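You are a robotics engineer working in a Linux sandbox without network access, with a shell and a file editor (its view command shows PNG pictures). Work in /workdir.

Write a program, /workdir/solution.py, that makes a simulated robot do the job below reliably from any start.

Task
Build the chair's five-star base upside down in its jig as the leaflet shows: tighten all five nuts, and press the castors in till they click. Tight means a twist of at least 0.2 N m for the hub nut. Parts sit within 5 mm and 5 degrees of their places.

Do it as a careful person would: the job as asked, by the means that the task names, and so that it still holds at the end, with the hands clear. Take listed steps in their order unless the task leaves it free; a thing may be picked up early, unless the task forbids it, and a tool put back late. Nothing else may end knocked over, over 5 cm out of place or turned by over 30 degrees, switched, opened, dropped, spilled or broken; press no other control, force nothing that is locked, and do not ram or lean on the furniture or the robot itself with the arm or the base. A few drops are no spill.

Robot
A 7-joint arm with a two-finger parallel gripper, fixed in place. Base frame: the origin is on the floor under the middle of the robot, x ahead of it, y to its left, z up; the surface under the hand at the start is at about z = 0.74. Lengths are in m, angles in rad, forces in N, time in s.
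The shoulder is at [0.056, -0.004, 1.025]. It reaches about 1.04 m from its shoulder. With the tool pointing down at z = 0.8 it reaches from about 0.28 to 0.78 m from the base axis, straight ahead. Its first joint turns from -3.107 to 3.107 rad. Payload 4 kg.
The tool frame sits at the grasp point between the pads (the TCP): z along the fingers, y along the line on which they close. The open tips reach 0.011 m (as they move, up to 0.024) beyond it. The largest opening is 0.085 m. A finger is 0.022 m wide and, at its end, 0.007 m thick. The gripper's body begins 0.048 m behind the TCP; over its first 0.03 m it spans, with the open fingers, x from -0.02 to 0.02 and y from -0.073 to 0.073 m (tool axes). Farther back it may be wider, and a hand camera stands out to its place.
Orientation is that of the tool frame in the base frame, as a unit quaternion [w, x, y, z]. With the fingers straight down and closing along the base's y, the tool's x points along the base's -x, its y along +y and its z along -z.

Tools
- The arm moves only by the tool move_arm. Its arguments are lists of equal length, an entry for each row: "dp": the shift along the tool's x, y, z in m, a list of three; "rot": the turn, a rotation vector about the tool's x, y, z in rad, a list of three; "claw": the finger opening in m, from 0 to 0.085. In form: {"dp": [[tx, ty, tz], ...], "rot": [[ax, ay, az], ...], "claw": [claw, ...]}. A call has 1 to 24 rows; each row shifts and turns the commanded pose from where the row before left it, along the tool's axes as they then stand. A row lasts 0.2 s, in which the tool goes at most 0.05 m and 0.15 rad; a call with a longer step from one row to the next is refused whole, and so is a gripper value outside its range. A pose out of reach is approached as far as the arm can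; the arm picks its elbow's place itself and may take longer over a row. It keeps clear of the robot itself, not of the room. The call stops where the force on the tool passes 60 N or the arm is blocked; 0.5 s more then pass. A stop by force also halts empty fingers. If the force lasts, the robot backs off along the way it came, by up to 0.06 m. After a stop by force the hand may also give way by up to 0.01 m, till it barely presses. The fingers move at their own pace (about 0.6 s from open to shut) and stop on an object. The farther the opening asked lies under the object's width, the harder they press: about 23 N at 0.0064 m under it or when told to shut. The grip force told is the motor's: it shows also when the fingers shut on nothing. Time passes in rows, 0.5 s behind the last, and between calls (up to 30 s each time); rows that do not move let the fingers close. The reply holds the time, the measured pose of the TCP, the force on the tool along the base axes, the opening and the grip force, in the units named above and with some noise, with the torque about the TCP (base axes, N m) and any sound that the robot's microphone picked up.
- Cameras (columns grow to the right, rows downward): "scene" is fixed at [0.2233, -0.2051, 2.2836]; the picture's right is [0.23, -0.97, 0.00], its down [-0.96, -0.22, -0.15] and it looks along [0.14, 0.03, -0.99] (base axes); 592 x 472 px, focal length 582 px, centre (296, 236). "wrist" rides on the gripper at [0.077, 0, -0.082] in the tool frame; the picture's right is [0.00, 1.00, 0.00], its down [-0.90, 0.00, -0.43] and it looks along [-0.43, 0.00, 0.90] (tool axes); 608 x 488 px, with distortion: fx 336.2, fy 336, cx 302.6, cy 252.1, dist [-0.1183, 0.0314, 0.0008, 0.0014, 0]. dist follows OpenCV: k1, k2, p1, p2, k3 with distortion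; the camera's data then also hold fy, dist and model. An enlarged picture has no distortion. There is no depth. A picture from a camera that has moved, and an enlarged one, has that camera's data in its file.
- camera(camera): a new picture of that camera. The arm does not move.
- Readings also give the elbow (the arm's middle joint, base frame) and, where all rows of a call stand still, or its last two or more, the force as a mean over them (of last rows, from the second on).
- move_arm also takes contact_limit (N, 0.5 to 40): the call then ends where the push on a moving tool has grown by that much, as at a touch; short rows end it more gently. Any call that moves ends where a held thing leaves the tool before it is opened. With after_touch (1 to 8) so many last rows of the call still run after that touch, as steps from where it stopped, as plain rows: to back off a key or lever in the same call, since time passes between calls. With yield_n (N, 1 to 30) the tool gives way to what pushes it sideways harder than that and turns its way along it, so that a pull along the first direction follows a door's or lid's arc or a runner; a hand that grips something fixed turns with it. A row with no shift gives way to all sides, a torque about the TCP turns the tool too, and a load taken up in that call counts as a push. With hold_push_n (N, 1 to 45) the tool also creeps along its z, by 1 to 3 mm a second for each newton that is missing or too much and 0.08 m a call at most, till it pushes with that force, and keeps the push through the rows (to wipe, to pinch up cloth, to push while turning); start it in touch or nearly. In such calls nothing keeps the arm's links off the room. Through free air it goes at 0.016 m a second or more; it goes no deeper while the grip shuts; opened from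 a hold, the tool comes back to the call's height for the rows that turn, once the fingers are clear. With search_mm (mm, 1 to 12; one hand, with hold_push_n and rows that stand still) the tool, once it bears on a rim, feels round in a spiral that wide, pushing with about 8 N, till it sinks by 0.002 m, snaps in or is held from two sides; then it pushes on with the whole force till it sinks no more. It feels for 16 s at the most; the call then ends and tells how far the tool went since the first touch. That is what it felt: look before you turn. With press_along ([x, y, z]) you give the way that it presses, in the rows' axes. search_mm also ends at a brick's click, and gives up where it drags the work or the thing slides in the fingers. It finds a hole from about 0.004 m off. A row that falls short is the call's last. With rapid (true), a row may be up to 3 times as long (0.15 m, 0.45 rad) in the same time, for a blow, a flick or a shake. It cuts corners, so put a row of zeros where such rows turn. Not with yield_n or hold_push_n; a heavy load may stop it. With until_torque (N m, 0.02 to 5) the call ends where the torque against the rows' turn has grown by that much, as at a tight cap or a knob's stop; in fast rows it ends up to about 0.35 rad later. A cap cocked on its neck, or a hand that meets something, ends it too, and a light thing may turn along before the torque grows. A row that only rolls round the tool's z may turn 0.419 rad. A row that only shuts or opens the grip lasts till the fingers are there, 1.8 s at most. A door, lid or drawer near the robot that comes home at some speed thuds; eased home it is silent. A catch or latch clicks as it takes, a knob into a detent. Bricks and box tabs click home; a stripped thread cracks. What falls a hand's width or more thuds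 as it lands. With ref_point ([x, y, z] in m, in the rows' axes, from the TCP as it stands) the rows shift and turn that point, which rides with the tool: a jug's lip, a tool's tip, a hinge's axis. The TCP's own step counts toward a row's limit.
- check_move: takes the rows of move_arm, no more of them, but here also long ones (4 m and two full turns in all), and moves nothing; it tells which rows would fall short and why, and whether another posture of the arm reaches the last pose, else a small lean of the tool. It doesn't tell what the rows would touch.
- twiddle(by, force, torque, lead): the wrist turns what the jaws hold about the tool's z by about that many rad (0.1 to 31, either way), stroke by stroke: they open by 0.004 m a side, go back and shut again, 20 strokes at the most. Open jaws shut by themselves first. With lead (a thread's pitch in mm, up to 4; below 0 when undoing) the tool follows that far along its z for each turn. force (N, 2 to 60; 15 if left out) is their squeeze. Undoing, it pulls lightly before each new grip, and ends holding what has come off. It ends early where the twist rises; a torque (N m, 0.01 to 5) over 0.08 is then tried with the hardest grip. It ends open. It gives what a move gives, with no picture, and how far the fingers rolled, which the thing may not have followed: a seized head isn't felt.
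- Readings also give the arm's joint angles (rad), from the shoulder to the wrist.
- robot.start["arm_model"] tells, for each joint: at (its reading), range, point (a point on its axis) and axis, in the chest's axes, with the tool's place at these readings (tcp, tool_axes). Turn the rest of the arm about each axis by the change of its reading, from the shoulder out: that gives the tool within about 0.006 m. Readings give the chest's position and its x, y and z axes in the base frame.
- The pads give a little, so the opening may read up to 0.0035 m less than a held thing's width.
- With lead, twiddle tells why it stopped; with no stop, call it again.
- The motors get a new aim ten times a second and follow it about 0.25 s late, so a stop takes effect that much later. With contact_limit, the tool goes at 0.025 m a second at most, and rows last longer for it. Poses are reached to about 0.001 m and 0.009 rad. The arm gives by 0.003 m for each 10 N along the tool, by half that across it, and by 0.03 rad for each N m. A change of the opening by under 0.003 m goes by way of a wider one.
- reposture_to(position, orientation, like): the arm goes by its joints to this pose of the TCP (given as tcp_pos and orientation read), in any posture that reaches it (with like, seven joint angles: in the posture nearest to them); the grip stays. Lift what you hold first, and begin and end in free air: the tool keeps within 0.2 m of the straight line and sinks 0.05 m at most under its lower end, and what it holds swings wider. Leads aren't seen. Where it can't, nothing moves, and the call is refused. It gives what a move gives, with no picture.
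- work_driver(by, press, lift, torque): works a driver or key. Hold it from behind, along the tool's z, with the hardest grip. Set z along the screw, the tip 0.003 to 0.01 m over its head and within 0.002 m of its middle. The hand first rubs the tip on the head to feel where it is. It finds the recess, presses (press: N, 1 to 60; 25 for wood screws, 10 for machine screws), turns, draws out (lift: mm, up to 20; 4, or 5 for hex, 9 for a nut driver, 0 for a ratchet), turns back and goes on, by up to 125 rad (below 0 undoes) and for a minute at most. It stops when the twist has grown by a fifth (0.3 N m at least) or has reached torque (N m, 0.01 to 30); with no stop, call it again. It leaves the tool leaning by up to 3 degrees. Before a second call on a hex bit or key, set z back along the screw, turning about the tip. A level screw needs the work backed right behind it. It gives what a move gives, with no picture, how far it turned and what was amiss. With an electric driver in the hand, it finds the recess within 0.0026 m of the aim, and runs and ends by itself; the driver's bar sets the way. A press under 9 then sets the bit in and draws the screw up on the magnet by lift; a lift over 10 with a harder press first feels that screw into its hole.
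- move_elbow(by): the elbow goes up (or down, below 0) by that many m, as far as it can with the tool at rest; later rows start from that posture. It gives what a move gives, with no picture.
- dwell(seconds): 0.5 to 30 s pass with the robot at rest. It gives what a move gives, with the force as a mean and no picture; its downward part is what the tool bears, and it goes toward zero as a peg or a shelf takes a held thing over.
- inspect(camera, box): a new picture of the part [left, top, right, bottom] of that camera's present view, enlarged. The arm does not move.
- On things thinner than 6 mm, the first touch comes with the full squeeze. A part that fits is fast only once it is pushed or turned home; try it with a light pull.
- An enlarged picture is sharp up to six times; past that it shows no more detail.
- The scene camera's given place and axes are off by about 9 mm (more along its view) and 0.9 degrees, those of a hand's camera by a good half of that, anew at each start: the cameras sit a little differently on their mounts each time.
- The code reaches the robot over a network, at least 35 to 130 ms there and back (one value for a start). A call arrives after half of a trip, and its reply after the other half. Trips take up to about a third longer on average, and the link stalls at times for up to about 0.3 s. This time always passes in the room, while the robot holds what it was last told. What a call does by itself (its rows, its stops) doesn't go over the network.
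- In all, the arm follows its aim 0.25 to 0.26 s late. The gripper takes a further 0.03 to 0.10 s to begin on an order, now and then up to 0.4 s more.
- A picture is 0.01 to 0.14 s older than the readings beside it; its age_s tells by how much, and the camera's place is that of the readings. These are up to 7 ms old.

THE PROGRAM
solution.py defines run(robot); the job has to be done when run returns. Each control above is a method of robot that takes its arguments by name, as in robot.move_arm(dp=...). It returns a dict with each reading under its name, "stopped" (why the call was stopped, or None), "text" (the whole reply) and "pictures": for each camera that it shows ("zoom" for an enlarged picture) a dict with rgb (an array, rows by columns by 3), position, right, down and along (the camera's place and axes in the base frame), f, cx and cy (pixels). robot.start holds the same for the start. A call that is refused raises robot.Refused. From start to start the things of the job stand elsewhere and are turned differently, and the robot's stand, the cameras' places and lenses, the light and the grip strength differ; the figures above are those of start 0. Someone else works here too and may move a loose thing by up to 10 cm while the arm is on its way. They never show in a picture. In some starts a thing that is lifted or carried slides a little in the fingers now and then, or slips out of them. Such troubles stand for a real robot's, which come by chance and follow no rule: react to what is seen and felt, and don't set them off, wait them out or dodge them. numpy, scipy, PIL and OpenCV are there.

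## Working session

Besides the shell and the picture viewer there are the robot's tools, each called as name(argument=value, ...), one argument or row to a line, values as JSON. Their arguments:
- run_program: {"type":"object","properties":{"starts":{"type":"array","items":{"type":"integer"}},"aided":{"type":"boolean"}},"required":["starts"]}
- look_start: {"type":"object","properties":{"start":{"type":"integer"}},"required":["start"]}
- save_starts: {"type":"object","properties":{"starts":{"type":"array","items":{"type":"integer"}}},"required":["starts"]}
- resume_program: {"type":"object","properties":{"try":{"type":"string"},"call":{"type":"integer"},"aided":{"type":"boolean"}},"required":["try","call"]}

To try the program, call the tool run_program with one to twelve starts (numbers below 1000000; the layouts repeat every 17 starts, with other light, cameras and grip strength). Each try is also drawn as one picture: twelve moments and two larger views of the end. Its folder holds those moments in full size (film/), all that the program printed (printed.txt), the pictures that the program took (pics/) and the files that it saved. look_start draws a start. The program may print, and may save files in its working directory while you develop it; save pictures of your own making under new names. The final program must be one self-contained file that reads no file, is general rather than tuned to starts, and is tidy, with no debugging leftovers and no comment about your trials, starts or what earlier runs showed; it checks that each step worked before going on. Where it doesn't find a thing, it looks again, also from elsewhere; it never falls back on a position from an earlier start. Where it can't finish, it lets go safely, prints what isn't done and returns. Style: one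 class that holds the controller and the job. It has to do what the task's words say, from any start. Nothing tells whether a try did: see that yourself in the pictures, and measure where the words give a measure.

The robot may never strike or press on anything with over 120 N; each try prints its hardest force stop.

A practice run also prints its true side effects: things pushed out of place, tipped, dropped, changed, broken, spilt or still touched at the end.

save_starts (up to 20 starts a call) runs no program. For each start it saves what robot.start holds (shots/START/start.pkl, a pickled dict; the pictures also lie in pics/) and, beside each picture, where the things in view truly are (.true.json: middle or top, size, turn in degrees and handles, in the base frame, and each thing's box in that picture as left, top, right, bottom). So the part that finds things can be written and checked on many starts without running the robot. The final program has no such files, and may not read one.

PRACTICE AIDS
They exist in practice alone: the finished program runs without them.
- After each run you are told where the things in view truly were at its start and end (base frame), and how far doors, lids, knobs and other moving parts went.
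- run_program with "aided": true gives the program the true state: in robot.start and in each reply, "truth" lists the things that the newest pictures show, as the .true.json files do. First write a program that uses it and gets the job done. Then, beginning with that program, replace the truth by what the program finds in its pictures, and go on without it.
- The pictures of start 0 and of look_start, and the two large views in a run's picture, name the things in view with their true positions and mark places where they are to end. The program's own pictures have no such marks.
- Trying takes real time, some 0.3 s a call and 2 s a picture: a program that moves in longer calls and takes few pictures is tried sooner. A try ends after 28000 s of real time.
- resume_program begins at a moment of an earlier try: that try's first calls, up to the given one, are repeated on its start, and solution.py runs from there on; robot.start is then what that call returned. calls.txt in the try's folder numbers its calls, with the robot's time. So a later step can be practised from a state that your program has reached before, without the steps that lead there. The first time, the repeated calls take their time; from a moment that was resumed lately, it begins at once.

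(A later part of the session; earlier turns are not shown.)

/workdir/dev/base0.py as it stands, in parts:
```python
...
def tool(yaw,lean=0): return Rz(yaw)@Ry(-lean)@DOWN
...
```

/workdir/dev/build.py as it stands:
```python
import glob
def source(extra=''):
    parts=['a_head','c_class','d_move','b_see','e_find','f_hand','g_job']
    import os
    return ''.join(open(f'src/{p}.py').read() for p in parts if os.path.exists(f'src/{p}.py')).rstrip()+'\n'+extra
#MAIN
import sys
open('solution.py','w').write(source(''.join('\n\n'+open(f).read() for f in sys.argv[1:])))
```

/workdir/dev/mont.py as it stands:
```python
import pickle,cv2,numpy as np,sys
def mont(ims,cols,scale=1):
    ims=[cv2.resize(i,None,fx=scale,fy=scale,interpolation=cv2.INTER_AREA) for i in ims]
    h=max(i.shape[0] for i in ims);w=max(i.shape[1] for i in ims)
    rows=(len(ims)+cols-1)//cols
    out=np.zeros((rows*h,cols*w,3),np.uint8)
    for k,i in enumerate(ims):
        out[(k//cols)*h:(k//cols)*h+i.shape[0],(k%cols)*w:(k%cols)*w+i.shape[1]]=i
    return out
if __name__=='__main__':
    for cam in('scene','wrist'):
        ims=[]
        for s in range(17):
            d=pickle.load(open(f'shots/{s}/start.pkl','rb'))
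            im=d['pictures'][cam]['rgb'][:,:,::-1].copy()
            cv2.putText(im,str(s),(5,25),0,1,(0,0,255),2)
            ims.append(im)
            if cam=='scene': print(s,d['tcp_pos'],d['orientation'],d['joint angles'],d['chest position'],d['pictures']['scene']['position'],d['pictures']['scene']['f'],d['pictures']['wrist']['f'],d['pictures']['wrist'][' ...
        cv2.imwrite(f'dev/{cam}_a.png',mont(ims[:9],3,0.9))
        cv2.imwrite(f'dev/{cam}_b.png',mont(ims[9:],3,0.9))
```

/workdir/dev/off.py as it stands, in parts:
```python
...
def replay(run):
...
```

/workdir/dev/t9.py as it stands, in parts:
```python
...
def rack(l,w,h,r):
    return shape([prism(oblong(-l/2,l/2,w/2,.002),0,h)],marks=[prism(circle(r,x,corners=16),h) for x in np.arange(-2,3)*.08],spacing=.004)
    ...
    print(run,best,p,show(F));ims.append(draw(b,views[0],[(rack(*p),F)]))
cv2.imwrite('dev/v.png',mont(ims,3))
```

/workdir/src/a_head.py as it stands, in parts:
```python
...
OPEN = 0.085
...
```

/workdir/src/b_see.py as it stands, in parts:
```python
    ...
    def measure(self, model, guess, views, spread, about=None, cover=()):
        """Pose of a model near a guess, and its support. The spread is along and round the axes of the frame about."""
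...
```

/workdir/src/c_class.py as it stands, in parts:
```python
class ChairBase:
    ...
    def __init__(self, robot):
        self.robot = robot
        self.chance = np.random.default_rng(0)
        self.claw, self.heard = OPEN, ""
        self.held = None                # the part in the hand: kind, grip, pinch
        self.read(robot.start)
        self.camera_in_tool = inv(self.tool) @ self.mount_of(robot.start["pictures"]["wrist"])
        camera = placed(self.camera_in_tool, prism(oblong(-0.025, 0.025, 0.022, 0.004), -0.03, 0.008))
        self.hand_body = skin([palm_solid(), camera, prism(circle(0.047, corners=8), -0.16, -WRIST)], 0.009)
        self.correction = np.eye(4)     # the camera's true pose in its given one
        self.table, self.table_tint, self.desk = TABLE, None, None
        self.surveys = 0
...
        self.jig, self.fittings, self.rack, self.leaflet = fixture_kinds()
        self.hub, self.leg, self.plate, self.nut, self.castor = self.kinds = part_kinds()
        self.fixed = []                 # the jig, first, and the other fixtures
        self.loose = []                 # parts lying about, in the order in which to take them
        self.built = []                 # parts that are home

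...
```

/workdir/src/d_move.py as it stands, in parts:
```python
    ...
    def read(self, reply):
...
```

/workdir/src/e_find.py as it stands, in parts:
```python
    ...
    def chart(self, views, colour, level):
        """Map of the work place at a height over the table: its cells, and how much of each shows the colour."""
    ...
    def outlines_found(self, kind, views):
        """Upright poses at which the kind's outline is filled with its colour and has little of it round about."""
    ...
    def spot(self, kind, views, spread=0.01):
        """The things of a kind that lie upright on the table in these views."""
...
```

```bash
            spot, merit = spots[merits.argmax()], merits.max()
            merits[norm(spots - spot, axis=1) < 0.08] = -1.0
            for number in attitudes:
                turn, slack = kind.attitudes[number]
                tips = np.unique(slack * np.vstack([np.eye(3)[:2], -np.eye(3)[:2], np.zeros(3)]), axis=0)
                for tip, heading in product(tips, spins(12)):
                    frame = pose(spot) @ heading @ pose(turn=tip) @ pose(turn=turn) @ pose(-kind.middle)
                    frame = raised(frame, self.table - placed(frame, kind.model.corners)[:, 2].min())
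                    points = placed(frame, kind.skin)
                    if min(height_at(room, points).min(), self.inland(points).min()) > 0.015:
                        entries += [(None, frame @ same, 0.5 * number + 0.3 * norm(tip) + 5 * (0.2 - merit))
                                    for same in spins(kind.fold)]
        return self.goals_of(entries, aimed=False)

    def onward(self, thing, site):
        """A plan that brings a thing to a seat, else a castor into a socket any way round, else into a handier attitude."""
        kind, seats = thing.kind, self.open_seats(thing.kind)
        if thing.place is not None:
            return self.plan(thing, site, self.goals_of([(thing.place, dict(seats)[thing.place], 0.0)], aimed=False))
        plan = self.plan(thing, site, self.goals_of(
            [(place, seat @ turn, 0.5 * k) for k, (place, seat) in enumerate(seats) for turn in spins(kind.fold)], True))
        if not plan and kind is self.castor:
            plan = self.plan(thing, site, self.goals_of(
                [(place, seat @ turn, 0.0) for (place, seat), turn in product(seats, spins(16))
                 if polar(seat[:3, 3])[1] < 0.68], aimed=True))
        return plan or self.plan(thing, site, self.rests(thing, site, range(attitude_of(kind, thing.frame))))

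    def next_move(self, thing):
        """A plan that takes a thing onward, or else to a place on the table from which one does; or None."""
        site = self.site(thing)
        plan = self.onward(thing, site)
        if plan or thing.place is not None:
            return plan
        goals = self.rests(thing, site, [attitude_of(thing.kind, thing.frame)])
        for _ in range(6):
            plan = self.plan(thing, site, goals)
            if not plan or self.onward(thing_of(thing.kind, plan.goal), site):
                break
            turned = norm((goals.frames - plan.goal)[:, :3, :3], axis=(1, 2))
            goals.costs += np.maximum(0.0, 1.2 - turned) * 2
        return plan

    # Handling

    def approach(self, plan):
        """Goes in front of the thing and measures it from close by. Tells whether the plan still holds."""
        thing, kind = plan.thing, plan.thing.kind
        self.set_claw(kind.opening)
        self.travel(self.backed_off(plan, 0.075))
        frame, support = self.recognise(kind, thing.frame, [self.picture()], 0.008)
        self.note("pick", kind, frame, thing.frame, support)
        if support < 0.85 * kind.support:
            self.forget(thing)
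            self.loose.insert(0, thing_of(kind, thing.frame, sure=False))
            raise RuntimeError(f"the {kind.name} is no longer where it was seen")
        before, plan.tool, thing.frame = plan.tool, frame @ inv(thing.frame) @ plan.tool, frame
        return norm((plan.tool - before)[:3, 3]) < 0.003 and norm(rotation(inv(before) @ plan.tool)) < 0.15

    @staticmethod
    def backed_off(plan, distance):
        """The grasp's tool pose, drawn back between the faces that the pads will hold."""
        return pose(-distance * (plan.thing.frame @ inv(plan.grip))[:3, 2]) @ plan.tool

    def grasp(self, plan):
        """Takes hold of the thing from just in front of it."""
        thing, kind, tool = plan.thing, plan.thing.kind, plan.tool
        thing.sure = False
        self.straight(self.backed_off(plan, 0.05))
        if self.creep(self.backed_off(plan, 0.001), 4, step=0.03):
            raise RuntimeError(f"the fingers met something on their way to the {kind.name}")
        self.settle(tool)
        self.set_claw(0.0)
        self.follow([], still=2)
        if abs(self.width - kind.width) > 0.005:
            raise RuntimeError(f"the fingers closed to {self.width:.3f} m and not on the {kind.name}")
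        offset = (inv(self.tool) @ tool)[:3, 3] * (1, 0, 1)
        self.held = SimpleNamespace(kind=kind, grip=pose(offset) @ plan.grip, pinch=plan.pinch)
        self.forget(thing)

    def check_grip(self, view):
        """Measures how the held thing sits in the fingers, where it may have slid or swung."""
        held, kind = self.held, self.held.kind
        pivot = view.tool @ pose(placed(held.grip, held.pinch))
        turn = 0.04 if kind.fold == 1 else 0.08
        frame, support = self.measure(kind.model, view.tool @ held.grip, [view],
                                      (0.003, 0.001, 0.0006, 0.01, 0.04, turn), pivot)
        needed = support + 0.1
        for swing, sink in ((0.0, 0.0), (-0.2, 0.0), (0.2, 0.0), (0.0, 0.014)):
            guess = raised(pivot @ pose(turn=(0, swing, 0)) @ inv(pivot) @ view.tool @ held.grip, -sink)
            wide = self.measure(kind.model, guess, [view], (0.012, 0.0015, 0.01, 0.03, 0.13, turn), pivot)
            if wide[1] > needed:
                (frame, support), needed = wide, wide[1]
        self.note("grip", kind, inv(view.tool) @ frame, held.grip, support)
        if support < 0.5 * kind.support:
            raise RuntimeError(f"the {kind.name} can't be made out in the fingers")
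        held.grip = inv(view.tool) @ frame

    def holding(self, frame):
        """Tool pose that brings the held thing to this pose."""
        return frame @ inv(self.held.grip)

    def let_go(self, opening):
        """Opens the fingers and draws them back clear."""
        self.held = None
        self.set_claw(opening)
        self.straight(within_reach(self.tool @ BACK), step=0.015)

    def set_down(self, frame):
        """Lowers the held thing to this pose on the table, or until it bears, and lets go."""
        self.travel(self.holding(raised(frame, 0.03)))
        if not self.creep(self.holding(raised(frame, 0.003)), 3):
            self.settle(self.holding(raised(frame, 0.003)))
            self.creep(self.holding(frame), 3, step=0.001)
        self.let_go(self.part_with().kind.opening)

    def put_down(self):
        """Sets the held thing down wherever there is room for it."""
        thing = self.carried()
        site = self.site(thing)
        goals = self.rests(thing, site, range(len(thing.kind.attitudes)))
        _, k, lift = self.landing(self.held.grip, site, goals, np.inf) if len(goals.frames) else (None, None, 0.0)
        if k is None:
            self.creep(raised(self.tool, self.table - placed(thing.frame, thing.kind.model.corners)[:, 2].min()), 3)
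            self.let_go(self.part_with().kind.opening)
        else:
            self.set_down(raised(goals.frames[k], lift))

E
cat > src/g_job.py <<'E'
    # The job

    def mounted(self, kind, place=0):
        return next((thing for thing in self.built if thing.kind is kind and thing.place == place), None)

    def seat(self, kind, place):
        """Where a part belongs, and the thing that it is fitted to. A nut's seat is the start of the thread."""
        jig, hub = self.fixed[0], self.mounted(self.hub)
        if kind is self.hub:
            return raised(jig.frame, 0.012), jig
        if kind is self.plate:
            return raised(hub.frame, 0.04), hub
        if kind is self.castor:
            leg = self.mounted(self.leg, place)
            return leg.frame @ pose((LEG_LENGTH, 0, 0.0165)), leg
        stud = hub.frame @ spin(place * FIFTH) @ pose((STUD_CIRCLE, 0, 0))
        if kind is self.nut:
            return raised(stud, 0.046 + THREAD), hub
        way = placed(jig.frame @ spin(place * FIFTH), (STUD_CIRCLE + LEG_LENGTH, 0, 0)) - stud[:3, 3]
        return pose(stud[:3, 3] + 0.008 * UP, np.arctan2(way[1], way[0]) * UP), hub

    def open_seats(self, kind):
        """Numbers and poses of the seats still to be filled: crosswise for the nuts, else the farthest first."""
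        seats = [(place, self.seat(kind, place)[0]) for place in (0, 2, 4, 1, 3)[:kind.count]
                 if not self.mounted(kind, place)]
        return seats if kind is self.nut else sorted(seats, key=lambda entry: -polar(entry[1][:3, 3])[1])

    def is_home(self, kind, frame, seat):
        """Whether a part at this pose sits down in its seat."""
        seat = raised(seat, -THREAD) if kind is self.nut else seat
        seat = min((seat @ turn for turn in spins(kind.fold)), key=lambda one: norm(rotation(inv(one) @ frame)))
        rise = placed(frame - seat, kind.model.corners)[:, 2].max()
        turned = 0.0 if kind is self.nut else norm(rotation(inv(seat) @ frame))
        return norm(placed(frame - seat, kind.middle)) < 0.004 and rise < 0.0035 and turned < 0.07

    def count_as_built(self, kind, frame, place):
        seat = raised(self.seat(kind, place)[0], -THREAD * (kind is self.nut))
        self.built.append(thing_of(kind, pose((*frame[:2, 3], seat[2, 3]), yaw(frame) * UP), place))

    def take_in(self, thing):
        """Counts in a part that was found again. On its seat, a nut or castor still has to be made fast."""
        kind = thing.kind
        for place, seat in self.open_seats(kind):
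            if kind in (self.nut, self.castor):
                if norm((thing.frame - seat)[:3, 3] * (1, 1, 0.4)) < 0.005 and tilt(thing.frame) < 0.2:
                    thing.place = place
            elif self.is_home(kind, thing.frame, seat):
                self.count_as_built(kind, thing.frame, place)
                return
        self.loose.insert(0, thing)

    def refresh(self, base, views, cover=()):
        """Measures again a mounted thing that has some play in its seat."""
        if base.kind is not self.jig:
            frame, support = self.measure(base.kind.model, base.frame, views, (0.002, 0.002, 0, 0, 0, 0.015),
                                          pose(middle_of(base)), [*(one for one in self.built if one is not base), *cover])
            self.note("base", base.kind, frame, base.frame, support)
            if support > 0.6 * base.kind.support:
                base.frame = frame

    def fetch(self, kind):
        """Takes hold of the first part of this kind that the hand can do something with. Returns the plan."""
        for _ in range(4):
            plan = next(filter(None, (self.next_move(thing) for thing in self.loose if thing.kind is kind)), None)
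            if plan is None:
                break
            if self.approach(plan):
                self.grasp(plan)
                return plan
        for thing in self.loose:
            thing.sure &= thing.kind is not kind
        raise RuntimeError(f"no {kind.name} lies where the hand can take it")

    def skirt_bore(self, seat):
        """Carries a nut round the hub's bore, out of which it could not be fetched, if the way leads across it."""
        centre = self.mounted(self.hub).frame[:3, 3]
        here, there = (np.arctan2(*(frame[:3, 3] - centre)[1::-1]) for frame in (self.tool, seat))
        if abs(wrap(there - here)) > 1.7:
            halfway = centre + 0.11 * spin(here + wrap(there - here) / 2)[:3, 0]
            self.travel(self.holding(pose((halfway - seat[:3, 3]) * (1, 1, 0)) @ raised(seat, 0.025)))

    def lead_in(self, seat):
        """Lowers the held part into the mouth of its close fit in small steps. Tells whether it went in."""
        kind = self.held.kind
        above = self.holding(raised(seat, kind.entry + 0.002))
        self.straight(above, step=0.01)
        self.settle(above, placed(self.held.grip, kind.pins))
        free = self.weigh()
        for depth in np.linspace(-0.0005, 0.0045, 5):
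            self.nudge(self.holding(raised(seat, kind.entry - depth)), still=5)
            self.note("lead", kind, self.tool @ self.held.grip, seat, self.force[2] - free)
            if self.force[2] - free > kind.feel:
                break
        if kind is self.leg:
            self.check_grip(self.picture())
        return self.carried().frame[2, 3] < seat[2, 3] + kind.entry - 0.002

    def insert(self, place, goal):
        """Carries the held part over its seat, turned like the goal, aims by the camera and leads it in.

        Returns the pose at which it is to end.
        """
        kind = self.held.kind
        seat, base = self.seat(kind, place)
        turn = spin(yaw(goal) - yaw(seat))
        if kind is self.nut:
            self.skirt_bore(seat @ turn)
        self.travel(self.holding(raised(seat @ turn, kind.entry + 0.02)))
        site = self.site(self.carried())
        offsets = [(0, 0), (0, 0), (-1, 0), (1, 0), (0, 1), (0, -1), (-1, 1), (1, -1), (1, 1), (-1, -1), (-2, 0), (2, 0)]
        for offset in 0.0012 * np.array(offsets):
            view = self.picture()
            self.check_grip(view)
            self.refresh(base, [view], [self.carried()])
            seat = self.seat(kind, place)[0] @ turn
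            if kind is self.nut:
                seat = seat @ spin(yaw(self.carried().frame) - yaw(seat))
            if not in_reach(self.holding(seat)) or headroom(site.tight, self.holding(seat), self.hand_body) < 0.003:
                break
            if self.lead_in(seat @ pose((*offset, 0))):
                return seat
            self.straight(raised(self.tool, 0.02), step=0.01)
        raise RuntimeError(f"the {kind.name} did not go in")

    def lower(self, seat):
        """Lowers the held part until its seat bears it."""
        if self.creep(self.holding(raised(seat, 0.002)), 5) and self.carried().frame[2, 3] > seat[2, 3] + 0.005:
            raise RuntimeError(f"the {self.held.kind.name} stuck on its way down")
        self.nudge(self.holding(raised(seat, -0.0003)), still=3)
        self.note("low", self.held.kind, self.tool @ self.held.grip, seat, self.force[2])

    def click(self, seat):
        """Presses the held castor down in small steps until it snaps in. If nothing is heard, a light pull tries it."""
        self.heard, free = "", self.weigh(4)
        if self.carried().frame[2, 3] > seat[2, 3] + 0.007:
            self.creep(self.holding(raised(seat, 0.006)), 12, step=0.003)
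        for _ in range(14):
            self.note("click", self.castor, self.tool @ self.held.grip, seat, self.force[2])
            if "snap" in self.heard or "click" in self.heard:
                return
            if self.force[2] - free > 17:
                break
            self.follow([raised(self.tool, -0.0012)], still=2)
        while self.carried().frame[2, 3] < seat[2, 3] + 0.007:
            if self.follow([raised(self.tool, 0.0012)], still=3) or self.force[2] - free < -4:
                self.note("pull", self.castor, self.tool @ self.held.grip, seat, self.force[2])
                self.follow([raised(self.tool, -0.0012)], still=2)
                return
        raise RuntimeError("the castor did not click in")

    def tighten(self, thing):
        """Runs a nut that sits on its stud down the thread, and tightens it."""
        seat, rolled = self.seat(self.nut, thing.place)[0], 0.0
        start = np.clip(thing.frame[2, 3] - seat[2, 3], -THREAD, 0.0)
        for _ in range(5):
            height = max(start - rolled / (2 * np.pi) * PITCH_MM / 1000, -THREAD) + 0.003 + fingertip(self.nut.width)
            tool = hand_pose(raised(seat, height)[:3, 3], yaw(self.tool))
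            if self.creep(tool, 5, step=0.01):
                raise RuntimeError("the fingers met something beside the nut")
            self.settle(tool)
            reply = self.read(self.robot.twiddle(by=min(31.0, 52 - rolled), lead=PITCH_MM, torque=TORQUE))
            self.claw = self.width
            rolled += reply["fingers rolled"]
            self.note("twiddle", self.nut, self.tool, seat, (rolled, reply["stopped"]))
            if reply["stopped"] or rolled > 50:
                break
            self.set_claw(self.nut.opening)
        if "torque" not in (reply["stopped"] or ""):
            raise RuntimeError("the nut did not get tight")

    def review(self, thing):
        """Looks at a part from two sides after it was let go, and counts it as built if it is home."""
        kind = thing.kind
        seat, base = self.seat(kind, thing.place)
        guess = raised(thing.frame, seat[2, 3] - thing.frame[2, 3] - THREAD * (kind is self.nut))
        centre = placed(guess, kind.middle)
        turns = (1.5, -1.5)[::1 if self.joints[6] > 0 else -1]
        self.forget(thing)
        self.built.append(thing)
        try:
            views = [self.look_at((centre + guess[:3, 3]) / 2, 0.17 + kind.size, turn, -0.05) for turn in turns]
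            self.refresh(base, views)
        finally:
            self.loose.insert(0, self.built.pop())
        frame, support = self.measure(kind.model, guess, views, (0.004, 0.004, 0.005, 0.06, 0.06, kind.twist),
                                      pose(centre), self.built)
        self.note("review", kind, frame, guess, support)
        if support < 0.7 * kind.support or not self.is_home(kind, frame, self.seat(kind, thing.place)[0]):
            raise RuntimeError(f"the {kind.name} is not home")
        self.forget(thing)
        self.count_as_built(kind, frame, thing.place)

    def advance(self, kind):
        """Takes one part of this kind a step further: into view, into a handier pose, or home."""
        parts = [thing for thing in self.loose if thing.kind is kind]
        doubtful = [thing for thing in parts if not thing.sure]
        if doubtful or not parts:
            self.seek(kind, doubtful[0] if doubtful else None)
            return
        if kind is self.nut and parts[0].place is not None:
            thing = parts[0]
            self.set_claw(kind.opening)
            self.travel(hand_pose(middle_of(thing) + 0.06 * UP, polar(middle_of(thing))[0]))
            thing.sure = False
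        else:
            thing = self.mount(self.fetch(kind))
        if thing:
            if kind is self.nut:
                self.tighten(thing)
            self.let_go(kind.opening)
            self.review(thing)

    def mount(self, plan):
        """Carries out a plan with the part in the hand. Returns the part, its fingers open, if it is now in its seat."""
        kind, seat = plan.thing.kind, plan.goal
        if plan.thing.place is None:
            self.straight(within_reach(raised(self.tool, 0.03)), step=0.008)
            if plan.place is None:
                self.set_down(plan.goal)
                return None
            seat = self.insert(plan.place, plan.goal)
        else:
            self.straight(self.holding(raised(seat, self.carried().frame[2, 3] - seat[2, 3])))
        if kind is not self.castor:
            self.lower(seat)
        elif norm(rotation(inv(seat) @ self.seat(kind, plan.place)[0])) < 0.1:
            self.click(seat)
        else:
            self.creep(self.holding(raised(seat, 0.004)), 3, step=0.003)
            self.let_go(self.part_with().kind.opening)
            return None
        thing = self.part_with()
        thing.frame, thing.place = seat, plan.place
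        self.set_claw(kind.opening)
        return thing

    def free_hand(self, kind):
        """After a failed step: sets down what is held, and takes the fingers clear."""
        if self.held:
            self.put_down()
        elif self.claw != OPEN:
            self.let_go(kind.opening if self.width > 0.005 else self.claw)

    def build(self, kind):
        """Mounts all parts of a kind. Tells whether that was done."""
        stuck = False
        for _ in range(kind.count + 30):
            try:
                if stuck:
                    self.free_hand(kind)
                if not self.open_seats(kind):
                    return True
                stuck = False
                self.advance(kind)
            except RuntimeError as trouble:
                print(f"{kind.name}: {trouble}")
                stuck, self.daring = True, 0.15
        return False

    def work(self):
        self.take_stock()
        for kind in self.kinds:
            if not self.build(kind):
                break
        self.travel(raised(self.tool, 0.1))
E
sed -i 's/^CELL, FINE = .*/&/' src/a_head.py; python3 - <<'E'
s=open('/workdir/src/a_head.py').read()
s=s.replace('''def spin(angle):''','''BACK = pose((0, 0, -0.04))     # how the hand draws back from a thing


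def spin(angle):''')
open('/workdir/src/a_head.py','w').write(s)
s=open('/workdir/src/c_class.py').read()
s=s.replace("        self.surveys = 0\n","        self.surveys = 0\n        self.daring = 0.0               # how far chance may sway the choice of a grasp\n")
open('/workdir/src/c_class.py','w').write(s)
E
cat > dev/off.py <<'E'
"""offline harness: loads pieces of the program with a fake robot"""
import sys,glob,json,pickle,os,time
sys.path.insert(0,'dev')
from mont import mont
import numpy as np,cv2
np.set_printoptions(precision=4,suppress=True,linewidth=200)
exec(open('dev/build.py').read().split('#MAIN')[0]);exec(compile(source(),'solution','exec'))
_s=pickle.load(open('shots/0/start.pkl','rb'))
class Fake:
    start=_s
    def camera(s,camera): return {'pictures':{'wrist':s.d}}
def draw(b,v,items,cover=(),zoom=1):
    im=cv2.resize(np.ascontiguousarray(v.rgb[:,:,::-1]),None,fx=zoom,fy=zoom,interpolation=cv2.INTER_CUBIC)
    for k,(m,T) in enumerate(items):
        e=b.outline(m,T,v,cover)
        for u in b.project(v,placed(T,e[:,0])): cv2.circle(im,tuple((((u+.5)*zoom-.5)*16).round().astype(int)),12,[(0,0,255),(255,0,255),(0,255,255),(255,0,0)][k%4],-1,cv2.LINE_AA,4)
    return im
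def crop(b,v,items,p,r=70,zoom=2):
    u=((b.project(v,np.array(p))+.5)*zoom).astype(int);im=np.pad(draw(b,v,items,zoom=zoom),((r*zoom,)*2,(r*zoom,)*2,(0,0)))
    u=np.clip(u,0,np.array(im.shape[1::-1])-2*r*zoom)
    return np.ascontiguousarray(im[u[1]:u[1]+2*r*zoom,u[0]:u[0]+2*r*zoom])
def show(T): return np.r_[T[:3,3],tilt(T),yaw(T)]
class Views:
    def __init__(s,b,fs,log): s.b,s.fs,s.log,s.c=b,fs,log,{}
    def __len__(s): return len(s.log)
    def __getitem__(s,i):
        if isinstance(i,slice): return [s[k] for k in range(*i.indices(len(s)))]
        if i not in s.c:
            b=s.b;f=s.fs[i];d=json.load(open(f));d['rgb']=cv2.imread(f[:-4]+'png')[:,:,::-1].copy();b.robot.d=d;b.tool,b.width=s.log[i];v=b.picture();v.rgb=d['rgb'];s.c[i]=v
        return s.c[i]
def restore(b,l):
    K={k.name:k for k in (b.jig,b.fittings,b.rack,b.leaflet)+b.kinds}
    return [thing_of(K[t[0]],t[1],*t[2:]) for t in l]
def replay(run):
    st=pickle.load(open(f'runs/{run}/state.pkl','rb'));b=ChairBase(Fake());b.correction=st['cal'];b.table_tint=st['tint'];b.table=st['jig'][2,3];b.camera_in_tool=st['cam']
    b.note=lambda *a:None
    b.fixed=restore(b,st['fixed']) if 'fixed' in st else [thing_of(b.jig,st['jig']),thing_of(b.fittings,st['jig'])]
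    fs=[f for f in sorted(glob.glob(f'runs/{run}/pics/*.json'),key=lambda f:int(os.path.basename(f).split('_')[0])) if '/000_' not in f and 'true' not in f and 'scene' not in f]
    V=Views(b,fs,st['log'])
    if isinstance(st['desk'],tuple):
        f=b.fixed;b.fixed=[];grid,colour=b.chart(V[:5],"table",0.0);b.fixed=f
        patches = ndimage.label(ndimage.binary_opening(colour > 0.3, iterations=2))[0]
        b.desk = ConvexHull(grid[patches == np.argmax(np.bincount(patches.ravel())[1:]) + 1, :2]).equations
    else: b.desk=st['desk']
    return b,V,st
E
cat > dev/t10.py <<'E'
exec(open('dev/off.py').read())
F={}
for n in sys.argv[1:]:
    run=f'020_start{n}';b,V,st=replay(run);views=V[:5];t=time.time()
    g=np.stack(np.meshgrid(np.arange(0,1.3,.005),np.arange(-1,1,.005),indexing='ij'),-1);i=g[b.inland(g)>0]
    print(run,'desk',i.min(0),i.max(0))
    for kind,sp in ((b.leaflet,.03),(b.rack,.015)):
        f=b.spot(kind,views,sp);b.fixed+=f;print('  ',kind.name,[(show(x.frame),round(float(b.recognise(kind,x.frame,views,.002)[1]),2)) for x in f],round(time.time()-t))
    if b.fixed[-1].kind is b.rack: b.loose+=b.spot_castors(b.fixed[-1],views)
    for kind in b.kinds[:-1]: b.loose+=b.spot(kind,views)
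    print('  ',[sum(x.kind is k for x in b.loose) for k in b.kinds],[round(float(yaw(x.frame)),2) for x in b.loose if x.kind in(b.castor,b.leg)],round(time.time()-t))
    pickle.dump([(x.kind.name,x.frame) for x in b.fixed],open(f'dev/fixed_{run}.pkl','wb'))
E
(python3 dev/t10.py 1 2 3 4 5 > /tmp/a.txt 2>&1 &  python3 dev/t10.py 6 7 8 9 10 > /tmp/b.txt 2>&1; wait); cat /tmp/a.txt /tmp/b.txt
```

```text
Traceback (most recent call last):
  File "/workdir/dev/t10.py", line 4, in <module>
    run=f'020_start{n}';b,V,st=replay(run);views=V[:5];t=time.time()
                               ~~~~~~^^^^^
  File "<string>", line 35, in replay
  File "solution", line 389, in __init__
  File "solution", line 418, in read
AttributeError: 'ChairBase' object has no attribute 'held'. Did you mean: 'heard'?
Traceback (most recent call last):
  File "/workdir/dev/t10.py", line 4, in <module>
    run=f'020_start{n}';b,V,st=replay(run);views=V[:5];t=time.time()
                               ~~~~~~^^^^^
  File "<string>", line 35, in replay
  File "solution", line 389, in __init__
  File "solution", line 418, in read
AttributeError: 'ChairBase' object has no attribute 'held'. Did you mean: 'heard'?
```

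```bash
cd /workdir; python3 - <<'E'
s=open('/workdir/src/c_class.py').read()
s=s.replace("        self.held = None                # the part in the hand: kind, grip, pinch\n","")
s=s.replace('''        self.claw, self.heard = OPEN, ""
''','''        self.claw, self.heard = OPEN, ""
        self.held = None                # the part in the hand: kind, grip, pinch
''')
open('/workdir/src/c_class.py','w').write(s)
E
cat src/c_class.py; export OMP_NUM_THREADS=1 OPENBLAS_NUM_THREADS=1
(python3 dev/t10.py 1 2 3 4 5 > /tmp/a.txt 2>&1 &  python3 dev/t10.py 6 7 8 9 10 > /tmp/b.txt 2>&1; wait); cat /tmp/a.txt /tmp/b.txt
```

```text
class ChairBase:
    """The controller and the job."""

    def __init__(self, robot):
        self.robot = robot
        self.chance = np.random.default_rng(0)
        self.claw, self.heard = OPEN, ""
        self.held = None                # the part in the hand: kind, grip, pinch
        self.read(robot.start)
        self.camera_in_tool = inv(self.tool) @ self.mount_of(robot.start["pictures"]["wrist"])
        camera = placed(self.camera_in_tool, prism(oblong(-0.025, 0.025, 0.022, 0.004), -0.03, 0.008))
        self.hand_body = skin([palm_solid(), camera, prism(circle(0.047, corners=8), -0.16, -WRIST)], 0.009)
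        self.correction = np.eye(4)     # the camera's true pose in its given one
        self.table, self.table_tint, self.desk = TABLE, None, None
        self.surveys = 0
        self.daring = 0.0               # how far chance may sway the choice of a grasp
        self.jig, self.fittings, self.rack, self.leaflet = fixture_kinds()
        self.hub, self.leg, self.plate, self.nut, self.castor = self.kinds = part_kinds()
        self.fixed = []                 # the jig, first, and the other fixtures
        self.loose = []                 # parts lying about, in the order in which to take them
        self.built = []                 # parts that are home

    def things(self, but=None):
        return [thing for thing in self.fixed + self.loose + self.built if thing is not but]

    def forget(self, thing):
        self.loose = [other for other in self.loose if other is not thing]

020_start1 desk [ 0.235 -0.795] [1.08  0.505]
   leaflet [(array([ 0.8441, -0.1022,  0.7403,  0.    ,  0.0991]), 0.95)] 3
   rack [(array([ 0.3109, -0.538 ,  0.7403,  0.    ,  1.5718]), 0.58)] 5
   [1, 5, 1, 5, 0] [1.05, 1.59, 1.52, 1.69, 1.52] 16
020_start2 desk [ 0.24 -0.6 ] [1.08  0.705]
   leaflet [(array([0.8475, 0.1326, 0.7405, 0.    , 0.0183]), 0.88)] 3
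   rack [(array([ 0.3123, -0.3251,  0.7405,  0.    ,  1.5709]), 0.58)] 5
   [1, 5, 1, 5, 5] [0.0, -0.08, 0.1, 0.01, -0.09, 1.46, 1.54, 1.7, 1.58, 1.53] 21
020_start3 desk [ 0.21 -0.8 ] [1.08  0.505]
   leaflet [(array([ 0.8467, -0.1496,  0.7404,  0.    , -0.0739]), 0.87)] 4
   rack [(array([ 0.3116, -0.5264,  0.7404,  0.    ,  1.5672]), 0.66)] 6
   [1, 5, 1, 5, 5] [-0.01, -0.1, 0.09, -0.0, -0.09, 1.5, 1.72, 1.55, 1.53, 1.49] 23
020_start4 desk [ 0.24  -0.595] [1.08  0.705]
   leaflet [(array([0.8674, 0.1036, 0.7401, 0.    , 0.0273]), 0.89)] 3
   rack [] 6
   [1, 5, 1, 5, 0] [1.5, 1.5, 1.47, 1.58, 1.53] 14
020_start5 desk [ 0.24  -0.795] [1.08  0.505]
   leaflet [(array([ 0.8551, -0.1159,  0.7401,  0.    , -0.0696]), 0.85)] 3
   rack [(array([ 0.3109, -0.5251,  0.7401,  0.    ,  1.5705]), 0.63)] 6
   [1, 5, 1, 5, 5] [-0.0, -0.09, 0.09, -0.01, -0.09, 1.58, 1.54, 1.47, 1.57, 1.56] 19
020_start6 desk [ 0.24 -0.7 ] [1.08  0.605]
   leaflet [(array([ 0.858 , -0.0093,  0.7398,  0.    , -0.0028]), 0.91)] 3
   rack [(array([ 0.311 , -0.466 ,  0.7398,  0.    ,  1.5679]), 0.57)] 5
   [1, 5, 1, 5, 0] [1.54, 1.74, 1.47, 1.4, 1.1] 18
020_start7 desk [ 0.24  -0.795] [1.08 0.51]
   leaflet [(array([ 0.8494, -0.0919,  0.7399,  0.    ,  0.0636]), 0.87)] 3
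   rack [(array([ 0.3117, -0.5233,  0.7399,  0.    ,  1.5666]), 0.64)] 5
   [1, 5, 1, 5, 5] [-0.01, -0.1, 0.08, -0.01, -0.08, 1.5, 1.58, 1.73, 1.67, 1.5] 18
020_start8 desk [ 0.24  -0.795] [1.08  0.505]
   leaflet [(array([ 0.8393, -0.0068,  0.7405,  0.    , -0.1533]), 0.74)] 4
   rack [(array([ 0.3126, -0.5267,  0.7405,  0.    ,  1.5722]), 0.66)] 6
   [1, 5, 1, 5, 5] [-0.0, -0.09, 0.09, 0.0, -0.08, 1.63, 1.67, 1.53, 1.38, 1.61] 23
020_start9 desk [ 0.24 -0.8 ] [1.08  0.505]
   leaflet [(array([ 0.8504, -0.1339,  0.7406,  0.    , -0.0419]), 0.84)] 3
   rack [(array([ 0.3126, -0.5391,  0.7406,  0.    ,  1.5738]), 0.58)] 6
   [1, 5, 1, 5, 1] [0.04, 1.63, 1.48, 1.69, 1.48, 1.48] 21
020_start10 desk [ 0.24  -0.795] [1.08  0.505]
   leaflet [(array([ 0.8557, -0.2068,  0.7395,  0.    ,  0.0359]), 0.91)] 3
   rack [(array([ 0.3122, -0.527 ,  0.7395,  0.    ,  1.5728]), 0.63)] 6
   [1, 5, 1, 5, 5] [0.0, -0.09, 0.09, -0.0, -0.09, 1.56, 1.18, 1.57, 1.58, 1.51] 19
```

```bash
cd /workdir; export OMP_NUM_THREADS=1 OPENBLAS_NUM_THREADS=1; cat > dev/t11.py <<'E'
exec(open('dev/off.py').read())
ims=[]
for n in (1,4,6,9):
    run=f'020_start{n}';b,V,st=replay(run);views=V[:5]
    b.fixed+=b.spot(b.leaflet,views,.03)
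    for lev in (.015,.029):
        b.rack.level=lev
        G=b.outlines_found(b.rack,views);print(n,lev,[show(g) for g in G[:2]])
        for g in G[:1]:
            F,s=b.measure(b.rack.model,g,views,(.04,.012,0,0,0,.04),g);print('    ',show(F),s)
    grid,col=b.chart(views,'wood',.029);ims.append(cv2.cvtColor((col[:200,:330]*255).astype(np.uint8),cv2.COLOR_GRAY2BGR))
    ims[-1]=cv2.resize(ims[-1],None,fx=1.8,fy=1.8)
    i=min(range(5),key=lambda i:norm(V[i].tool[:2,3]-(.31,-.45)));ims.append(V[i].rgb[:,:,::-1].copy())
cv2.imwrite('dev/v.png',mont(ims,4,.75))
E
python3 dev/t11.py
```

```text
1 0.015 [array([ 0.31  , -0.524 ,  0.7403,  0.    ,  1.5499]), array([ 0.307 , -0.548 ,  0.7403,  0.    ,  1.5499])]
     [ 0.311  -0.5257  0.7403  0.      1.5715] 0.6325454
1 0.029 [array([ 0.31  , -0.524 ,  0.7403,  0.    ,  1.5917]), array([ 0.31  , -0.548 ,  0.7403,  0.    ,  1.5917])]
     [ 0.311  -0.5257  0.7403  0.      1.5717] 0.6383021
4 0.015 [array([ 0.31  , -0.323 ,  0.7401,  0.    ,  1.5499]), array([ 0.31  , -0.353 ,  0.7401,  0.    ,  1.5499])]
     [ 0.3115 -0.3247  0.7401  0.      1.5712] 0.6447389
4 0.029 []
6 0.015 [array([ 0.31  , -0.443 ,  0.7398,  0.    ,  1.5499]), array([ 0.31  , -0.422 ,  0.7398,  0.    ,  1.5499])]
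     [ 0.3111 -0.4257  0.7398  0.      1.5688] 0.68253344
6 0.029 [array([ 0.31  , -0.461 ,  0.7398,  0.    ,  1.5499]), array([ 0.31  , -0.524 ,  0.7398,  0.    ,  1.5499])]
     [ 0.3111 -0.4257  0.7398  0.      1.5688] 0.6855073
9 0.015 [array([ 0.31  , -0.527 ,  0.7406,  0.    ,  1.5917]), array([ 0.31  , -0.551 ,  0.7406,  0.    ,  1.5499])]
     [ 0.3126 -0.539   0.7406  0.      1.574 ] 0.5749056
9 0.029 [array([ 0.31  , -0.524 ,  0.7406,  0.    ,  1.5917]), array([ 0.31  , -0.548 ,  0.7406,  0.    ,  1.5917])]
     [ 0.3126 -0.5389  0.7406  0.      1.5741] 0.5769121
```

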